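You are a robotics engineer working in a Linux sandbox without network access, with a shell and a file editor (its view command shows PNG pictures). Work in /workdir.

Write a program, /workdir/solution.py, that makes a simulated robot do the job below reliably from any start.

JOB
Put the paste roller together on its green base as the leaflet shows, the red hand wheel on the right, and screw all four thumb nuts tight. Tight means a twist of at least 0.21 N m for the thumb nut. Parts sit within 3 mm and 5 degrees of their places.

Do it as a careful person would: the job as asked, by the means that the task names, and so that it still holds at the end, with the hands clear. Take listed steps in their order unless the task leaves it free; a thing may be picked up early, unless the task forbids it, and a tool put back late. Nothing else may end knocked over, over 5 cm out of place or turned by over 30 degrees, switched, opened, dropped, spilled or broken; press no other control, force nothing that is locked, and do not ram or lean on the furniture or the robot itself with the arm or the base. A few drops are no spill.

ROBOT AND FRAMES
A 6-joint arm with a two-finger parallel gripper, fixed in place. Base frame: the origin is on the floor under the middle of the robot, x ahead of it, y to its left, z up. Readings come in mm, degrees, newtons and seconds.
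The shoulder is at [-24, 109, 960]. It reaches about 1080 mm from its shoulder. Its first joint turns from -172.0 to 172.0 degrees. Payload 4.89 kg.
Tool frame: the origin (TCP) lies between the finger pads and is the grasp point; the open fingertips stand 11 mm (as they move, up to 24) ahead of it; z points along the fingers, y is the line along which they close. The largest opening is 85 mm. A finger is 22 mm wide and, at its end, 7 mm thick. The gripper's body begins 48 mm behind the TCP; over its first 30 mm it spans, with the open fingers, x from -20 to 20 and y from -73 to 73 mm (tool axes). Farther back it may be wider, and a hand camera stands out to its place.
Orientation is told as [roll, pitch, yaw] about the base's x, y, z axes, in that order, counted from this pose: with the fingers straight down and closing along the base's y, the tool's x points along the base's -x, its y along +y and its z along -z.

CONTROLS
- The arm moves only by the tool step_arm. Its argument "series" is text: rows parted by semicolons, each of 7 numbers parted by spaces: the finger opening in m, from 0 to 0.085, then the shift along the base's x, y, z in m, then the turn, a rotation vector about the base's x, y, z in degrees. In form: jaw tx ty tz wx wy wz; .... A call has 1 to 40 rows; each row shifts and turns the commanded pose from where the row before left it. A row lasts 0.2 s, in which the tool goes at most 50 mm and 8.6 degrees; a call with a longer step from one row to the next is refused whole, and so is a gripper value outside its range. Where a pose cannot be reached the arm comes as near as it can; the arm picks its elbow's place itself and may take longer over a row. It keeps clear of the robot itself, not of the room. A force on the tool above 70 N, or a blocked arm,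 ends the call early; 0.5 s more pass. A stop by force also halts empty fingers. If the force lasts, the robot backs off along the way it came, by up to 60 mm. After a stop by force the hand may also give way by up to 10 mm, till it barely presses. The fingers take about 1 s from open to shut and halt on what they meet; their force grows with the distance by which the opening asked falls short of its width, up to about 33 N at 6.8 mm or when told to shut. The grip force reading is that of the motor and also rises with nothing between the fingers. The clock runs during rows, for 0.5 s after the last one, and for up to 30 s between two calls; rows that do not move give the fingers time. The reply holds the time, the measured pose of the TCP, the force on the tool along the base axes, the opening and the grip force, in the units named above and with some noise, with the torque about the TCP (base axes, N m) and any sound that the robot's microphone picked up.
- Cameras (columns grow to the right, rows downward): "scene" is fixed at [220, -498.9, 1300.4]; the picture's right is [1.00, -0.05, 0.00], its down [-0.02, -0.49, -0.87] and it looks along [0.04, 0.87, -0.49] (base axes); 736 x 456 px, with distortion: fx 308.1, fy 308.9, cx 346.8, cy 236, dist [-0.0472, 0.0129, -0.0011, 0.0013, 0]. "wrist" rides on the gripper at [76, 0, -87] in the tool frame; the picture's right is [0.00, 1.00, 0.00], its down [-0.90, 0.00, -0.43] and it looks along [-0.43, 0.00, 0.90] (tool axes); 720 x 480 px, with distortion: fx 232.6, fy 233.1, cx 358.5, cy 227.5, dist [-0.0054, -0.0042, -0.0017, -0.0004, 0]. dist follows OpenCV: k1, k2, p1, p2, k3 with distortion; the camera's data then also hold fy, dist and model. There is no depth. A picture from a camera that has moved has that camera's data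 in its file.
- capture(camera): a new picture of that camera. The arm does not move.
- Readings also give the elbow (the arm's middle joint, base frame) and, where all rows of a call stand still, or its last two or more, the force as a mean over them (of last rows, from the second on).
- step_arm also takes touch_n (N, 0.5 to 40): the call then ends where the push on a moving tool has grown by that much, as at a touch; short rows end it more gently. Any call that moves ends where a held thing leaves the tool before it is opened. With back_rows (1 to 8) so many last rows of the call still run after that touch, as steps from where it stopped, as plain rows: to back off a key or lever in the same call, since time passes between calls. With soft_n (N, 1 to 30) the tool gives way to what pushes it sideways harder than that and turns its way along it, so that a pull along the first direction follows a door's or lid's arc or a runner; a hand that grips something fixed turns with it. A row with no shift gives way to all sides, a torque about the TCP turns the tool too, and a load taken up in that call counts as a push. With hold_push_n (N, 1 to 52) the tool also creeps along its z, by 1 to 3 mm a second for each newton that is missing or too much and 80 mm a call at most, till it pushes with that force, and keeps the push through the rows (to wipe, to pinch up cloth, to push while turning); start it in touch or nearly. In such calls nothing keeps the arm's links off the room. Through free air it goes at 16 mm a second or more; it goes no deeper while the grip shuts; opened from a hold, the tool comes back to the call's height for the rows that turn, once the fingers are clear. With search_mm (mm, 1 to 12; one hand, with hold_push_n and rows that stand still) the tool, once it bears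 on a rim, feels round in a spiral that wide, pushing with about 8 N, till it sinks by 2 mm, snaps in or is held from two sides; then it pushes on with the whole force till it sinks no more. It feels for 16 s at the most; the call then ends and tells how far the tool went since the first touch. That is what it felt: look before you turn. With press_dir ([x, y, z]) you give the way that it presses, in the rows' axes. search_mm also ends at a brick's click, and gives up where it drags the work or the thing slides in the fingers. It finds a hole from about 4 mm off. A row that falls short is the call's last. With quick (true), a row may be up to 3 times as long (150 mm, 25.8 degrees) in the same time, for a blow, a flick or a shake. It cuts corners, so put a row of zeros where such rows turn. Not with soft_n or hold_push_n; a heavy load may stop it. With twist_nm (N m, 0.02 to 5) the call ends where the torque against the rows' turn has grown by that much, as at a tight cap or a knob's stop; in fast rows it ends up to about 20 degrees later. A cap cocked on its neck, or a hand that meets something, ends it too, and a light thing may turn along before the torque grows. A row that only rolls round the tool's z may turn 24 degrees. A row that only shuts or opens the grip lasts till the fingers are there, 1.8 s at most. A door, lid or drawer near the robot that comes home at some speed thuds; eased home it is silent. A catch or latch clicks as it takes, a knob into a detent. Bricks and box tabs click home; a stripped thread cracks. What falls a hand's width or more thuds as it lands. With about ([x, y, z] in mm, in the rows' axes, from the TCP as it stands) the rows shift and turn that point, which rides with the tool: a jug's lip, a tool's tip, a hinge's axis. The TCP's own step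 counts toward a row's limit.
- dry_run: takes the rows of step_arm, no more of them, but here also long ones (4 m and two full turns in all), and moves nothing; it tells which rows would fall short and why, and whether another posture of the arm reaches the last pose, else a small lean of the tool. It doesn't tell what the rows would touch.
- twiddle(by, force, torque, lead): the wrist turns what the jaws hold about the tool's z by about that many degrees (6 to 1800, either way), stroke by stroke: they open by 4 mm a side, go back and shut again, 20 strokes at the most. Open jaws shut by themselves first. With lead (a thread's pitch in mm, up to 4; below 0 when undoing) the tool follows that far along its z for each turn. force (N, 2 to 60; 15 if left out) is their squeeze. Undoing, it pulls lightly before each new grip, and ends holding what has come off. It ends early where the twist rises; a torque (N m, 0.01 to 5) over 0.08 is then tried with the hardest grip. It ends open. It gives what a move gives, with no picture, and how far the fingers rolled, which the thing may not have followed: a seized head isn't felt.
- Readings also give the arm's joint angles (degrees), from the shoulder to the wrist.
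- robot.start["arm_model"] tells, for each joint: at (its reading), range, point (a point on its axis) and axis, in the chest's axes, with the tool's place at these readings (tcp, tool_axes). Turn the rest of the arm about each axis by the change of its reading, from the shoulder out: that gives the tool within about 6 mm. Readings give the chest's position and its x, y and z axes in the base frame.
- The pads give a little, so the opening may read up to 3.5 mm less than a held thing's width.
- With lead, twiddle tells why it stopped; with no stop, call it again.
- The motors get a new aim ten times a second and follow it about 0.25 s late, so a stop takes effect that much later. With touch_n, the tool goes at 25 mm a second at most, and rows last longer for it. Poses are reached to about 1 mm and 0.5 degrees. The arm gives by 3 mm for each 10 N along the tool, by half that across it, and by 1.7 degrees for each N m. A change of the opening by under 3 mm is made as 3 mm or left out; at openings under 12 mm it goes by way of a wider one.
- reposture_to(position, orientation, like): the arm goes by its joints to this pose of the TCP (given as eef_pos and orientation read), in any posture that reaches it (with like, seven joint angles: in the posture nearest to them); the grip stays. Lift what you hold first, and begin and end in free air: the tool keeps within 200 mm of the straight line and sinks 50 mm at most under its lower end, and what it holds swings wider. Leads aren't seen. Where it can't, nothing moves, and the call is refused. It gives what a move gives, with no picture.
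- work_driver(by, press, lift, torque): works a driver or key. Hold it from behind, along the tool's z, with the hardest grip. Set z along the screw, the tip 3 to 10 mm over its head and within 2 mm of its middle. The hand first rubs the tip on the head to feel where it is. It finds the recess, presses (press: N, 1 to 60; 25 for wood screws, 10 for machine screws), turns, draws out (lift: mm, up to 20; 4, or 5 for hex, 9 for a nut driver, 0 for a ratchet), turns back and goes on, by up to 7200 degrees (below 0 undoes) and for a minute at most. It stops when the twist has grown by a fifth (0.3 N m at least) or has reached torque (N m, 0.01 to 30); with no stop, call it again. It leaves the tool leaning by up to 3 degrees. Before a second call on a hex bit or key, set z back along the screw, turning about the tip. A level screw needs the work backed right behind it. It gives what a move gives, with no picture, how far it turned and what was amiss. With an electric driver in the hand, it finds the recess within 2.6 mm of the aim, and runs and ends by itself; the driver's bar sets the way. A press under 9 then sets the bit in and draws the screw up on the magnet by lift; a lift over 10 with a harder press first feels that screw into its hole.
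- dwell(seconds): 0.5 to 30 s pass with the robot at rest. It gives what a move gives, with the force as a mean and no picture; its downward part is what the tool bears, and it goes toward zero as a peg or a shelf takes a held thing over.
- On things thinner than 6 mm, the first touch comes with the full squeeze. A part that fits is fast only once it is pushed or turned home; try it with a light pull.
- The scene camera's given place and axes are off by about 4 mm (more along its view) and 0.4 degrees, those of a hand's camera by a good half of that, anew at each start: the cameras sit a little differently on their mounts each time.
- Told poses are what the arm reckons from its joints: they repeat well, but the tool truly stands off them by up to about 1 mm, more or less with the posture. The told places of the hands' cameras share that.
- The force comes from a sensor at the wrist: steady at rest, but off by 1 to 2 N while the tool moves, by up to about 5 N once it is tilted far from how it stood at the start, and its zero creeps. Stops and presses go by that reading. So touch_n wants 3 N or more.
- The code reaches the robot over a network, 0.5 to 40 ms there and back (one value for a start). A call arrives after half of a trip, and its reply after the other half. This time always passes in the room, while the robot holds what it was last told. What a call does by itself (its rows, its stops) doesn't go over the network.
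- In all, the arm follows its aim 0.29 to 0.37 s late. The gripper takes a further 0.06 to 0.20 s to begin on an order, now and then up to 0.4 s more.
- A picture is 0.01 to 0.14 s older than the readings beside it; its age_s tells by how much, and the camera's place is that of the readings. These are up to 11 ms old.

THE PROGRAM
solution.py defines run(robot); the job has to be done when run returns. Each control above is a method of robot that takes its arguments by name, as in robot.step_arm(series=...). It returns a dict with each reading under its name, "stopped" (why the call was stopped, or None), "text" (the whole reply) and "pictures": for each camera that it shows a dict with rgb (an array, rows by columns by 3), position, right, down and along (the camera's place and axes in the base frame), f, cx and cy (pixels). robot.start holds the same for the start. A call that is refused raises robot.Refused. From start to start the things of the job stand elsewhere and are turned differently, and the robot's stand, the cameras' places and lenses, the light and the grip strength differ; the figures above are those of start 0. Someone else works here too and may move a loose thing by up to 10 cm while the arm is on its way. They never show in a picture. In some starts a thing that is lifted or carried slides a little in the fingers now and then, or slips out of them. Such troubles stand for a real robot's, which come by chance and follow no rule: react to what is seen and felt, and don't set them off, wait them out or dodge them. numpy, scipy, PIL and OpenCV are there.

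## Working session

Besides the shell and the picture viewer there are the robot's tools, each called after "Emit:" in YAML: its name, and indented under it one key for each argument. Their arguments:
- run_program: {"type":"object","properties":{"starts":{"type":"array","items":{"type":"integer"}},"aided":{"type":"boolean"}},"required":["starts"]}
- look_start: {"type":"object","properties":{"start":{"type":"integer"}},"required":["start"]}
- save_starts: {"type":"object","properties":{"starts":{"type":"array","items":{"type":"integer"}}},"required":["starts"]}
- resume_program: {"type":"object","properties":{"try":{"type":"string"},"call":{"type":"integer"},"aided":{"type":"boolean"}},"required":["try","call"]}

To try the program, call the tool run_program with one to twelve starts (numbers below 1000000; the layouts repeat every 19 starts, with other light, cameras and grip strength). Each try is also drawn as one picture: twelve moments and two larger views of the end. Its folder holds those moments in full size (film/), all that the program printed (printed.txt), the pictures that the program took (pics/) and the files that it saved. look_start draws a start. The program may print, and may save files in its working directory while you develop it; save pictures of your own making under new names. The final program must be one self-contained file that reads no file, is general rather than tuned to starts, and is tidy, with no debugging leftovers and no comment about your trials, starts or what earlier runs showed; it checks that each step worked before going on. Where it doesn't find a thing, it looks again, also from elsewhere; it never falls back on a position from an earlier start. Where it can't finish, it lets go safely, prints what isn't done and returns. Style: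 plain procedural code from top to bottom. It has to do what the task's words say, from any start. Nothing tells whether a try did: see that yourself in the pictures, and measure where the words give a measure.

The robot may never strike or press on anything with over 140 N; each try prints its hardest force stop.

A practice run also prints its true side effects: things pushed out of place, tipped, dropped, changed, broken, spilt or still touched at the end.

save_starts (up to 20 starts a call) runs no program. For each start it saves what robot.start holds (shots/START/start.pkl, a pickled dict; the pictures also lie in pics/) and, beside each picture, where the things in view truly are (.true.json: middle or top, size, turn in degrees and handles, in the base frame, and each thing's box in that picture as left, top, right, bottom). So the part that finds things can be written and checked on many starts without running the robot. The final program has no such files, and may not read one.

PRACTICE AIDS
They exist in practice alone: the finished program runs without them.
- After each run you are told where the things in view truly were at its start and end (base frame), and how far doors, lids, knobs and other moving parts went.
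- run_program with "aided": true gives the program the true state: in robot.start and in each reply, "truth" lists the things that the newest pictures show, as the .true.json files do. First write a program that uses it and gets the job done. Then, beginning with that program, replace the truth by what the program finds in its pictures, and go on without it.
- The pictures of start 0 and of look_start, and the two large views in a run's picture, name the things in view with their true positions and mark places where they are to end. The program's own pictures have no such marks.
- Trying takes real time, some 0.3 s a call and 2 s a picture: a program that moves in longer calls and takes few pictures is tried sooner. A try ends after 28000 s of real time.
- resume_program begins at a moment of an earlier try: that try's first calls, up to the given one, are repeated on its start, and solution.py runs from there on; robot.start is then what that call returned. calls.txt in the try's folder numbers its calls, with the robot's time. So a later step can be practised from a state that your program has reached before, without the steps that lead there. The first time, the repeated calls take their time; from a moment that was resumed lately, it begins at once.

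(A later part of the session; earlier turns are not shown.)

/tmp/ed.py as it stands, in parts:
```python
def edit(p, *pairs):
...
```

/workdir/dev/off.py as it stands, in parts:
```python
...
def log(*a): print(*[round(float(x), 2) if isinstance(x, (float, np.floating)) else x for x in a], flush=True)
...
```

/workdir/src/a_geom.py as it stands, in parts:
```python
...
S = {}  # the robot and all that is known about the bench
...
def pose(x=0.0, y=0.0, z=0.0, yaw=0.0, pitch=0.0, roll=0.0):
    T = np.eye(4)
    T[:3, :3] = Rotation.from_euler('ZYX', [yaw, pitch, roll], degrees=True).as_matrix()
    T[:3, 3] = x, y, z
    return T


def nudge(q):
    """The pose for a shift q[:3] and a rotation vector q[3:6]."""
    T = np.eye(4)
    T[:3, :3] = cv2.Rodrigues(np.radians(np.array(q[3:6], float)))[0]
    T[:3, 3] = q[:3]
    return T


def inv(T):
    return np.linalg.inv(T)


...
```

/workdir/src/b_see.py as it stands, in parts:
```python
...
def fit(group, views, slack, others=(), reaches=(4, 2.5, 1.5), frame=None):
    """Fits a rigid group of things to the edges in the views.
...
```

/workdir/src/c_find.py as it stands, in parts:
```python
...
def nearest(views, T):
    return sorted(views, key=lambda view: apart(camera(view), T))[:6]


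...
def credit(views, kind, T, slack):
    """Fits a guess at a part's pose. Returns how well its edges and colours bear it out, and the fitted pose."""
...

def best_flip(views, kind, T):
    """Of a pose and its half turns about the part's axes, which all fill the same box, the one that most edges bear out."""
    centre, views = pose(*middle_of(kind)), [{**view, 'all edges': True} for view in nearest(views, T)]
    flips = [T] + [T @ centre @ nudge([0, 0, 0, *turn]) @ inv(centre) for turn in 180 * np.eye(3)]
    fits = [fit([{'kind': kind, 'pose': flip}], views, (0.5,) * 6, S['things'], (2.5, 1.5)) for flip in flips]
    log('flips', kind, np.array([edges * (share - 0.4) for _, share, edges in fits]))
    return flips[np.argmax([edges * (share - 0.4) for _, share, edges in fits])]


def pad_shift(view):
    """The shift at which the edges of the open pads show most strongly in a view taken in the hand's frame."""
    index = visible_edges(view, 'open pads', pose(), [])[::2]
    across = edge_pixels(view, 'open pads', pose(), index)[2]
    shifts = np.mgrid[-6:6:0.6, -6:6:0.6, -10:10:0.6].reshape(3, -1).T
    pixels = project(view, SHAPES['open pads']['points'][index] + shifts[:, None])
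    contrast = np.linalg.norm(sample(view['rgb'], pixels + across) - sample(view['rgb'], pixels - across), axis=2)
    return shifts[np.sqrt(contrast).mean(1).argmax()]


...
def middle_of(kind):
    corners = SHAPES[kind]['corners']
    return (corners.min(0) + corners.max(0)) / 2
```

```bash
cd /workdir && cat src/g_work.py; cat dev/build.sh dev/wrap.py dev/dropper.py dev/noscrew.py dev/resume.sh dev/resumed.py
```

```text
# ---------------------------------------------------------------- taking, seating and setting down a part

def assembly():
    return [thing for thing in S['things'] if thing.get('placed')]


def take(plan):
    """Grips a part as planned. False if it is not there, or the fingers do not close on it as they should."""
    thing, G, width = plan['thing'], plan['grasp'], plan['width']
    H, corners, points = thing['pose'] @ G, SHAPES[thing['kind']]['corners'], hand_points(plan['jaw'])
    top = apply(thing['pose'], corners)[:, 2].max()
    way_in = pose(*30 * unit([0, 0, 1] - H[2, 1] * H[:3, 1]))  # upward, between the faces to be gripped
    hover = max(20, top + 15 - apply(way_in @ H, points)[:, 2].min())
    while hover < 200 and room(apply(leaned(raised(way_in @ H, hover)), points), besides(thing)) < 5:
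        hover += 10
    if not travel(raised(way_in @ H, hover), jaw=plan['jaw']):
        return False
    starts = [turned(pose(x, y) @ thing['pose'], [0, 0, yaw])
              for x, y, yaw in [(0, 0, 0), *itertools.product((-3, 3), (-3, 3), (-1.5, 1.5))]]
    T, share, edges = best_fit(thing, starts, [look()], ON_TABLE)
    log('refit', thing['kind'], T[:3, 3] - thing['pose'][:3, 3], rotvec(T @ inv(thing['pose'])), share, edges)
    if share < 0.5 or edges < 20:
        return False
    thing['pose'], H = T, leaned(T @ G)
    move(leaned(raised(way_in @ H, hover - 12)), leaned(way_in @ H), H, pace=5, touch_n=8)
    if apart(S['hand'], H) < 2.5:
        move(jaw=width - 9, still=2)
    log('grip', S['width'], S['reply']['finger_force'])
    if abs(S['width'] - width) < 2.5 and S['reply']['finger_force'] > 8:
        view, between = look(), S['hand'] @ pose(z=-15)
        T = turned(T, swing((T @ G)[:3, 1], H[:3, 1]), H[:3, 3])  # leaning pads tip the part
        T = raised(T, apply(thing['pose'], corners)[:, 2].min() - apply(T, corners)[:, 2].min())
        T = fit([{**thing, 'pose': T}], [view], (1, 0.3, 0.5, 0.2, 0.2, 0.3), besides(thing), frame=between)[0]
        seen, held_share, _ = fit([{**thing, 'pose': T}], [view], IN_HAND, besides(thing), frame=between)
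        log('held', (inv(S['hand']) @ T @ G)[:3, 3], rotvec(inv(S['hand']) @ T @ G), held_share)
        if held_share > 0.5 * share:
            S.update({'held': thing, 'held width': S['width'], 'in hand': inv(S['hand']) @ T, 'seen': inv(S['hand']) @ seen})
            return True
    log('BAD grip')
    S['bad grips'].append(H)
    move(jaw=plan['jaw'], still=2)
    return False


def see_held(view, gain):
    """Follows the part if it has slid in the fingers: if, slid, it fits the view better by `gain`."""
    between, before = S['hand'] @ pose(z=-15), S['hand'] @ S['seen']
    starts = [between @ pose(0, 0, z, 0, pitch) @ inv(between) @ before for z in (0, -4, -8, -12) for pitch in (0, -5, 5)]
    same = best_fit(S['held'], [before], [view], (0.1, 0.2, 0.1, 0.1, 0.1, 0.2), between)[1]
    T, share, _ = best_fit(S['held'], starts, [view], IN_HAND, between)
    log('slid?', S['held']['kind'], (inv(between) @ T @ inv(before) @ between)[:3, 3], rotvec(inv(between) @ T @ inv(before) @ between), same, share)
    if share > same + gain:
        log('SLID')
        S['in hand'], S['seen'] = inv(S['hand']) @ T @ inv(S['seen']) @ S['in hand'], inv(S['hand']) @ T
        S['held']['pose'] = S['hand'] @ S['in hand']


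def see_assembly(view):
    """The level shift and turn that bring the assembly, as it is known, to where the view shows it."""
    T, share, _ = fit(assembly(), [view], (1, 1, 1, 0.01, 0.01, 0.2), besides(*assembly()), (4, 2.5, 1.5))
    log('assembly', T[:3, 3] - S['base']['pose'][:3, 3], rotvec(T @ inv(S['base']['pose'])), share)
    return raised(T, S['base']['pose'][2, 3] - T[2, 3]) @ inv(S['base']['pose']) if share > 0.35 else pose()


def lower(H, tolerance):
    """Lowers the held part till the hand is at H, feeling for the way in where it catches more than `tolerance` above."""
    for _ in range(6):
        before = S['hand'][2, 3]
        move(raised(H, -1.5), pace=3, touch_n=7)
        log('down', S['hand'][:3, 3] - H[:3, 3], rotvec(inv(H) @ S['hand']))
        short, stuck = S['hand'][2, 3] - H[2, 3], S['hand'][2, 3] > before - 1.5
        if not S['held'] or short < (tolerance if stuck else 2.5):
            return bool(S['held'])
        if stuck:
            mark('stuck')
            move(still=2, hold_push_n=8, search_mm=3.5, press_dir=[0, 0, -1])
            S['aim'] = S['hand']
            log('searched', S['hand'][:3, 3] - H[:3, 3], rotvec(inv(H) @ S['hand']))
            if not S['held'] or S['hand'][2, 3] > before - 3:
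                return False
            H = pose(*S['hand'][:2, 3] - H[:2, 3]) @ H
    return False


def let_go(spare):
    move(jaw=S['held width'] + spare, still=2)
    S['held'] = None
    renew_aim()


def seat_part(goal, entry):
    """Carries the held part round the assembly to its seat, lowers it and lets go. False if it doesn't get there."""
    thing, base = S['held'], S['base']['pose']
    (x, y, _), side = apply(inv(base), thing['pose'][:3, 3]), apply(inv(base), goal[:3, 3])[0] / 95
    hover = raised(goal @ inv(S['in hand']), entry + 12)
    in_front = pose(*(apply(base, [150 * side, -140, 0]) - goal[:3, 3])[:2]) @ hover
    direct = x * side > 130 or (abs(x) < 130 and y > -140)
    if not travel(*[in_front] * (not direct), hover):
        return False
    for gain in (0.1, 0.02):
        view = look()
        see_held(view, gain)
        H = see_assembly(view) @ goal @ inv(S['in hand'])
        points = hand_points(S['width'] + 7)
        clear = next((dz for dz in range(entry) if room(apply(raised(H, dz), points), besides(thing)) > 1.2), 0)
        move(raised(H, entry + 4), pace=5, still=2)
        if S['held'] and lower(raised(H, clear + 2 * (clear > 0)), 2.5 if entry < 10 else 7):
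            let_go(7)
            thing['pose'] = goal
            return True
        if not S['held'] or not move(raised(S['aim'], H[2, 3] + entry + 12 - S['aim'][2, 3]), pace=5, still=3):
            break
        renew_aim()
    return False


def set_down(rest):
    """Lays the held part on a free place of the table, turned as in `rest`, lets go and draws the fingers back."""
    place = free_place(rest)
    log('PUT', S['held']['kind'])
    if travel(raised(place @ inv(S['in hand']), 20)):
        see_held(look(), 0.1)
        H = place @ inv(S['in hand'])
        move(leaned(raised(H, 14)), pace=5)
        move(raised(S['aim'], -22), pace=2, touch_n=4)
    if S['held']:
        let_go(12)
        move(S['aim'] @ pose(z=30), pace=5)


def draw_free(thing):
    """Draws a part that the fingers cannot get round towards free room, with the shut fingertips resting on it."""
    others, tips, points = besides(thing), hand_points(0), apply(thing['pose'], SHAPES[thing['kind']]['points'])
    space = np.minimum(free_space(others), 40)
    shift = max(ring(0, 0, 45, 24), key=lambda way: sum(on_map(space, points[:, :2] + way * k).mean() for k in (0.3, 0.6, 1)))
    top = pose(*apply(thing['pose'], middle_of(thing['kind']))[:2], points[:, 2].max())
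    H = min((top @ pose(yaw=yaw, pitch=pitch) @ pose(z=tip_depth(0)) for yaw in range(-105, 106, 15) for pitch in (0, -15, 15)),
            key=lambda H: strain(H, tips, others) + strain(pose(*shift) @ H, tips, others) - 30 * H[2, 2])
    log('TURN drag', thing['kind'], shift, unfold(H))
    above = raised(H, max(20, skyline(assembly()).max() - top[2, 3]))
    if travel(above, jaw=0) and move(leaned(raised(H, 8)), pace=5, touch_n=8):
        move(raised(S['aim'], S['table'] - top[2, 3] - 6), pace=2, touch_n=4)
        log('grip', S['hand'][:3, 3])
        move(pose(*shift) @ raised(S['aim'], -1.5), pace=4, touch_n=15)
    S['bad grips'] = []


def at_seat(kind, T, seat):
    """Whether a part at T sits within 3 mm and 5 degrees of its seat; a nut may be anywhere on its thread."""
    off = inv(seat) @ righted(kind, T)
    yaw, pitch, roll = angles(off)
    if kind == 'nut':
        return np.hypot(*off[:2, 3]) < 3 and -RUN_DOWN - 3 < off[2, 3] < 4 and off[2, 2] > 0.95
    return np.linalg.norm(off[:3, 3]) < 3 and np.linalg.norm([wrap(yaw, LOOKS[kind][2]), pitch, roll]) < 5


def seen_at_seat(thing, seat):
    """Lifts the hand off a part that it has let go of, and looks whether that sits on its seat."""
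    T, share, _ = best_fit(thing, [thing['pose']], [look_from(raised(S['aim'], S['table'] + 180 - S['aim'][2, 3]))], (2,) * 6)
    log('seated?', thing['kind'], (inv(thing['pose']) @ T)[:3, 3], rotvec(inv(thing['pose']) @ T), share)
    return share > 0.45 and at_seat(thing['kind'], T, seat)


def plan_for(thing, seat, entry):
    """The plan to seat a part or, where that is out of the question, to lay it down in a better way."""
    plan = choose_grasp(thing, seat, entry)
    turn = choose_turn(thing) if plan['cost'] > 20 else plan
    return plan if plan['cost'] < turn['cost'] + 10 else {**turn, 'cost': turn['cost'] + 10}


def fit_part(kind, seat, entry):
    """Brings a part of this kind onto a seat, going after it if it is moved or slips. Returns it, or None."""
    S['bad grips'] = []
    for _ in range(12):
        mark(kind)
        plans = [plan_for(thing, seat, entry) for thing in of_kind(kind) if not thing.get('placed')]
        if plans:
            plan = min(plans, key=lambda plan: plan['cost'])
            thing = plan['thing']
            log('STEP' if 'goal' in plan else 'TURN', kind, plan['cost'], plan['grasp'][:3, 3], angles(plan['grasp']), plan['width'], plan['jaw'])
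            if plan['cost'] > 60 or len(S['bad grips']) > 1:
                draw_free(thing)
            elif take(plan) and 'goal' in plan and seat_part(plan['goal'], entry) and seen_at_seat(thing, seat):
                return thing
            if S['held']:
                set_down(plan.get('rest', resting(kind, pose())))
            S['things'], S['lost'] = besides(thing), S['lost'] + [thing]
        log('AGAIN', kind)
        thing = find_again(kind, seat, entry)
        if not thing and not plans:
            break
        if thing and at_seat(kind, thing['pose'], seat):
            return thing
    return None


# ---------------------------------------------------------------- screwing a nut down

def twist(stud):
    """The torque in N m with which a nut resists being tightened."""
    lever = (S['hand'][:3, 3] - stud) / 1000
    return S['reply']['wrist_torque'][2] + np.cross(lever, S['reply']['ft_force'])[2]


def is_tight(stud):
    """Turns the gripped nut on in small steps. True if it twice bears clearly more than the twist asked for."""
    twists = [0, 0]
    while len(twists) < 15 and sorted(twists)[-2] < TIGHT + 0.15:
        move(turned(S['aim'], [0, 0, -3], stud), still=2)
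        twists.append(twist(stud))
    log('twist', np.array(twists))
    return sorted(twists)[-2] > TIGHT + 0.07


def screw_down(nut, seat):
    """Turns a nut down its stud, stroke by stroke, till it is tight. False if it doesn't end tight on its bridge."""
    stud, width, turn, tight = seat[:3, 3], GRIPS['nut'][0], 0, False
    nut['pose'] = pose(*stud, angles(nut['pose'])[0])
    hands = [nut['pose'] @ G for _, G in grasps('nut')]
    arcs = [sweep(H, stud) for H in hands if abs(unfold(H)[6]) < 40 and spare_reach(H) >= 0]
    arc = max(arcs, key=lambda arc: min(len(arc), 19), default=[])
    if len(arc) < 7:
        return False
    arc = arc[(len(arc) - 1) % 6:]  # whole tenths of a turn, so that the pads meet two flats each time
    level = bool(arc[0][2, 2] > 0.9999)
    if not (travel(raised(arc[0], 25), jaw=width + 8) and move(arc[0], pace=5, touch_n=8)):
        return False
    while not tight and turn < 3300:
        stroke = [raised(H, -min(RUN_DOWN, 0.7 + PITCH * (turn + 6 * k) / 360)) for k, H in enumerate(arc)]
        brisk = level and turn < 1600
        move(jaw=width - 9, still=1)
        if abs(S['width'] - width) > 2.5:
            break
        tight = not move(*stroke[-1 if brisk else 1:], twist_nm=TIGHT + 0.04, quick=brisk) and is_tight(stud)
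        turn += 6 * (len(arc) - 1)
        move(jaw=width + 8, still=1)
        if not tight:
            move(*[raised(H, stroke[-1][2, 3] - H[2, 3]) for H in arc[::-1][-1 if level else 1:]], quick=level)
    move(jaw=width + 8, still=1)
    views = [look_from(pose(*stud + [-15, 25 * s, 60], -35 * s)) for s in SIDES]
    starts = [pose(*stud - [0, 0, dz], yaw) for dz in (RUN_DOWN, RUN_DOWN / 2, 0) for yaw in (0, 12, 24)]
    nut['pose'], share, _ = best_fit(nut, starts, views, (1, 1, 3, 0.01, 0.01, 9))
    log('screwed', tight, turn, nut['pose'][:3, 3] - stud, share)
    return tight and share > 0.35 and nut['pose'][2, 3] < stud[2] - RUN_DOWN + 3


# ---------------------------------------------------------------- the job

def begin(robot):
    S.update({'robot': robot, 'held': None, 'jaw': 85.0, 'table': 740.0, 'bench': np.zeros((320, 320)),
              'things': [], 'lost': [], 'bad grips': [], 'done': 0})
    note(robot.start)
    picture = robot.start['pictures']['wrist']
    told = pose(*picture['position'])
    told[:3, :3] = Rotation.from_matrix(np.c_[picture['right'], picture['down'], picture['along']]).as_matrix()
    S['aim'], S['mount'] = S['hand'], inv(S['hand']) @ told
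    S['shoulder'] = np.add(robot.start['chest position'], robot.start['arm_model']['point'][0])


def assemble():
    """Goes through the leaflet's steps for as long as each one works."""
    for kind, seat, entry in STEPS[S['done']:]:
        seat = S['base']['pose'] @ seat
        thing = fit_part(kind, seat, entry)
        if not thing or (kind == 'nut' and not (screw_down(thing, seat) or screw_down(thing, seat))):
            log('FAILED', kind)
            return
        thing['placed'] = True
        S['done'] += 1


def run(robot):
    begin(robot)
    try:
        if survey():
            assemble()
    except robot.Refused as refusal:
        print('The robot refused a move:', refusal)
        S['aim'] = S['hand']
    if S['held']:
        set_down(resting(S['held']['kind'], pose()))
    travel(pose(S['hand'][0, 3] - 100, S['hand'][1, 3], S['table'] + 280), jaw=85)
    if S['done'] < len(STEPS):
        print('Not done:', ', '.join(step[0] for step in STEPS[S['done']:]))
    else:
        print('The paste roller is together and its four nuts are tight.')
#!/bin/bash
cd /workdir; cat src/*.py $1 dev/wrap.py > solution.py; python -m py_compile solution.py && wc -l solution.py


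# DEV WRAPPER
import pickle, time, base64, zlib
np.set_printoptions(precision=2, suppress=True, linewidth=200)
REC, MARKS, CALLS, LOG = [], {}, [0], open('log.txt', 'w')
def log(*a):
    print(file=LOG, *[round(float(x), 2) if isinstance(x, (float, np.floating)) else x for x in a], flush=True)
def _state():
    return pickle.dumps({k: v for k, v in S.items() if k not in ('robot', 'reply', 'views', 'bench')} | {'bench': S['bench'].astype(np.int16)})
def mark(name):
    MARKS[CALLS[0]] = _state(); log('MARK', name, 'call', CALLS[0])
class _Robot:
    def __init__(self, r): self.r = r; self.start = r.start; self.Refused = r.Refused
    def __getattr__(self, n):
        f = getattr(self.r, n)
        def g(**k):
            CALLS[0] += 1; r = f(**k)
            if 'truth' in r and r['truth']: S['truth'] = r['truth']
            return r
        return g
_look, _note, _run = look, note, run
def look():
    v = _look(); REC.append(_state()); log('  .pic', len(REC) - 1)
    for t in S.get('truth', []):
        c = np.array(t['centre']); key = (t['name'], *t['centre'], t['yaw'], t['tilt'])
        if S.get('held') and S['held']['kind'] in t['name'] and np.linalg.norm(c - S['hand'][:3, 3]) < 70 and 'base' not in t['name']:
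            T = S['hand'] @ S['in hand']; k = SHAPES[S['held']['kind']]['corners']; e = c - apply(T, (k.min(0) + k.max(0)) / 2)
            if 25 > np.abs(e).max() > 2 or t['tilt'] > 1: log('TRUE held off', t['name'], e @ S['hand'][:3, :3], 'tilt', t['tilt'])
        elif not any(k[0] == key[0] and np.abs(np.subtract(k[1:4], key[1:4])).max() < 2.5 and k[5] == key[5] for k in SEEN):
            if len(SEEN) > 15: log('TRUE new', key, 'rel', apply(inv(S['base']['pose']), c) if 'base' in S else '')
            SEEN.append(key)
    return v
SEEN = []
_KEYS = ('t:', 'eef_pos', 'orientation', 'ft_force', 'wrist_torque', 'grip_width', 'finger_force', 'joint angles', 'elbow', 'chest', 'truth', 'joints allow')
def note(r):
    _note(r)
    log('  .%d' % CALLS[0], r['t'], r['eef_pos'], r['orientation'], 'F', r['ft_force'], 'T', r['wrist_torque'], 'w', r['grip_width'], r['finger_force'],
        *[l[:260].replace('the force on the tool changed by as much as was asked', 'TOUCH') for l in r.get('text', '').split('\n') if l.strip() and not l.startswith(_KEYS) and 'mean' not in l][:4])
def run(robot):
    t0 = time.time()
    try:
        if 'RESUME' in globals():
            S.update(pickle.loads(zlib.decompress(base64.b64decode(RESUME[1])))); CALLS[0] = RESUME[0]
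            S['robot'] = _Robot(robot); note(robot.start); resumed()
        else: _run(_Robot(robot))
    finally:
        REC.append(_state()); pickle.dump(REC, open('rec.pkl', 'wb')); pickle.dump(MARKS, open('marks.pkl', 'wb')); log('real', time.time() - t0, 'cpu', time.process_time())


# practice only: opens the jaws once for each part, somewhere on its way
_move0, _seat0, DROP = move, seat_part, {'rows': None, 'done': set()}
def seat_part(goal, entry):
    rng = np.random.default_rng(int(S['base']['pose'][0, 3] * 1000) + S['done'])
    DROP['rows'] = int(rng.integers(3, 20)) if S['done'] not in DROP['done'] and rng.random() < DROP_P.get(S['held']['kind'], 0) else None
    DROP['done'].add(S['done'])
    try: return _seat0(goal, entry)
    finally: DROP['rows'] = None
class _Dropping:
    def __init__(self, r): self.r = r
    def step_arm(self, series, **k):
        rows = series.split('; ')
        if DROP['rows'] is None or not S['held'] or k: return self.r.step_arm(series=series, **k)
        n = DROP['rows']
        if n >= len(rows):
            DROP['rows'] -= len(rows); return self.r.step_arm(series=series, **k)
        DROP['rows'] = None
        r = self.r.step_arm(series='; '.join(rows[:n] + ['%.4f ' % (min(85, S['held width'] + 4) / 1000) + w.split(' ', 1)[1] for w in (rows[n:n + 3] + ['0 0 0 0 0 0 0'] * 3)[:4]]))
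        log('BAD luck: dropped', S['held']['kind'], 'row', n, apply(inv(S['base']['pose']), r['eef_pos']))
        r = self.r.step_arm(series='%.4f 0 0 0 0 0 0' % (S['jaw'] / 1000)); r['stopped'] = 'dropped'
        return r
def move(*a, **k):
    r = S['robot']; S['robot'] = _Dropping(r)
    try: return _move0(*a, **k)
    finally: S['robot'] = r
DROP_P = {**dict.fromkeys(GRIPS, 0.35), 'scraper': 1, 'nut': 0.7, 'drum': 0.6, 'roller': 0.6}


def screw_down(nut, seat):
    return True
#!/bin/bash
# resume.sh RUN CALL [extra.py] : builds solution.py with the state marked at that call; runs resumed()
cd /workdir; cat src/*.py dev/resumed.py $3 dev/wrap.py > solution.py
python - $1 $2 <<'P'
import sys,glob,pickle,zlib,base64
r=sys.argv[1];d=glob.glob('/workdir/runs/%s*'%r if '_' not in r else '/workdir/runs/%s_start%s'%tuple(r.split('_')))[0]
m=pickle.load(open(d+'/marks.pkl','rb'))[int(sys.argv[2])]
open('/workdir/solution.py','a').write('RESUME = (%s, %r)\n'%(sys.argv[2],base64.b64encode(zlib.compress(m))));print(d)
P
python -m py_compile solution.py


def resumed():
    assemble()
```

```bash
cd /workdir && cat dev/t20.py; cat dev/sum.sh dev/sum2.sh; ls runs | tail -30; nproc
```

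```text
"""best_flip on the finds of old runs, against the truth"""
from off import *
import off
for d in sorted(glob.glob('/workdir/runs/02[01]*')):
    r=os.path.basename(d).replace('start','');pic=0;seen=set();out=[]
    for l in open(d+'/log.txt'):
        if '.pic' in l: pic=int(l.split()[-1])
        if l.startswith('found') and 'not' not in l:
            kind=l[6:l.index(' [')];c,a=[np.array(x.split(']')[0].split(),float) for x in l.split('[')[1:3]]
            key=(kind,*np.round(c/15))
            if key in seen: continue
            seen.add(key);n=5 if r<'022' and r>'021' else 3
            V=[load(r,k) for k in range(pic-n+1,pic+1)]
            T=pose(*c,*a)@pose(*-middle_of(kind));L=[];off.log=lambda *a:L.append(a[2])
            F=best_flip(V,kind,T)
            tr=min([(np.linalg.norm(c-t['centre']),t['tilt'],t['yaw']) for t in S['truth'] if kind in t['name'] and 'base' not in t['name']],default=(99,0,0))
            if tr[0]<6 and kind not in('block','bridge','roller'):
                tilt=round(np.degrees(np.arccos(F[2,2].clip(-1,1))))
                print(r,kind,L[0].round().astype(int),tilt,tr[1],'' if abs(tilt-tr[1])<15 or kind=='drum' else 'WRONG')
#!/bin/bash
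for d in /workdir/runs/$1*; do echo "== $(basename $d) $(tail -1 $d/log.txt) stuck $(grep -c 'MARK stuck' $d/log.txt)"; grep -E "TRUE held|FAILED|MARK lost|AGAIN|^found|left the tool|thud|crack|TURN|PUT|BAD${2:+|$2}" $d/log.txt | sed 's/ F \[.*\] w / w /; s/; the commanded.*//' | cut -c1-170; grep -B1 SLID $d/log.txt | grep slid; head -c 600 $d/printed.txt; done
#!/bin/bash
# sum2.sh RUN_START kind : the story of one kind of part
f=/workdir/runs/${1%_*}_start${1#*_}/log.txt
awk -v k="$2" '/^(STEP|TURN) /{on=index($0,k)>0} on' $f | grep -E "^(STEP|TURN|PUT|BAD|found|refit|grip|held|place|TRUE new|seated)|left the tool|thud${3:+|$3}" | sed 's/ F \[.*\] w / w /; s/; the commanded.*//; s/ rel .*//; s/  */ /g; s/\.0\b//g' | cut -c1-110
017_start2
017_start3
018_start10
018_start11
018_start3
018_start4
018_start5
018_start6
018_start8
018_start9
019_start19
019_start21
019_start22
019_start24
019_start25
019_start29
019_start33
019_start35
020_start0
020_start14
020_start2
020_start3
020_start4
020_start7
021_start12
021_start13
021_start15
021_start33
021_start8
021_start9
2
```

```bash
cd /workdir && cat > /tmp/e1.py <<'E'
from ed import edit
edit('src/c_find.py',(('def best_flip','def pad_shift'),'''def best_flip(views, kind, T):
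    """Of a pose and its half turns about the part's axes, which all fill the same box, the one that most edges bear out."""
    centre, views = pose(*middle_of(kind)), [{**view, 'all edges': True} for view in nearest(views, T)]
    flips = [T] + [T @ centre @ nudge([0, 0, 0, *turn]) @ inv(centre) for turn in 180 * np.eye(3)]
    fits = [fit([{'kind': kind, 'pose': flip}], views, (0.5,) * 6, S['things'], (2.5, 1.5)) for flip in flips]
    if kind == 'trough':  # the edges inside it show poorly, so that it is easily taken for upside down
        fits = [(flip, share, edges * (1.6 if flip[2, 2] > 0.7 else 1)) for flip, share, edges in fits]
    log('flips', kind, np.array([edges * (share - 0.4) for _, share, edges in fits]))
    return flips[np.argmax([edges * (share - 0.4) for _, share, edges in fits])]


'''))
E
cat dev/ed.py; PYTHONPATH=dev python /tmp/e1.py && grep -n -A14 'def best_flip' src/c_find.py | tail -6 && cd dev && timeout 550 python t20.py | grep -E 'trough|WRONG'
```

```text
def edit(p, *pairs):
    s=open(p).read()
    for a,b in pairs:
        if isinstance(a,tuple):
            i=s.index(a[0]); j=s.index(a[1],i) if a[1] else len(s); s=s[:i]+b+s[j:]
        else:
            assert s.count(a)==1,(p,a,s.count(a)); s=s.replace(a,b)
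    open(p,'w').write(s)
147-
148-
149-def pad_shift(view):
150-    """The shift at which the edges of the open pads show most strongly in a view taken in the hand's frame."""
151-    index = visible_edges(view, 'open pads', pose(), [])[::2]
152-    across = edge_pixels(view, 'open pads', pose(), index)[2]
020_2 trough [817 492 492 817] 7 7 
020_3 trough [688 436 436 688] 0 0 
021_33 trough [777 994 994 777] 4 0 
021_33 trough [776 573 573 776] 90 90 
021_33 trough [757 403 403 757] 180 180 
021_33 trough [816 536 536 816] 180 180 
021_9 trough [1220  715  715 1220] 0 0 
```

```bash
cd /workdir && cat > /tmp/e1.py <<'E'
from ed import edit
edit('src/c_find.py',(('def best_flip','def pad_shift'),'''def best_flip(views, kind, T):
    """Of a pose and its half turns about the part's axes, which all fill the same box, the one that most edges bear out."""
    centre, close = pose(*middle_of(kind)), [{**view, 'all edges': True} for view in nearest(views, T)]
    flips, merits = [T] + [T @ centre @ nudge([0, 0, 0, *turn]) @ inv(centre) for turn in 180 * np.eye(3)], []
    for flip in flips:
        _, share, edges = fit([{'kind': kind, 'pose': flip}], close, (0.5,) * 6, S['things'], (2.5, 1.5))
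        faint = kind == 'trough' and flip[2, 2] > 0.7  # the edges inside it show poorly
        merits.append(edges * (share - 0.4) * (1.6 if faint else 1))
    log('flips', kind, np.array(merits))
    return credit(views, kind, flips[np.argmax(merits)], (6,) * 6)[1] if max(merits) > merits[0] + 5 else T


'''))
E
PYTHONPATH=dev python /tmp/e1.py && (cd dev && timeout 550 python t20.py | grep -E 'trough|WRONG'); dev/build.sh
```

```text
1328 solution.pyTraceback (most recent call last):
  File "/workdir/dev/t20.py", line 15, in <module>
    F=best_flip(V,kind,T)
  File "SRC", line 499, in best_flip
  File "SRC", line 459, in credit
  File "SRC", line 643, in on_map
IndexError: index 165 is out of bounds for axis 0 with size 7
```

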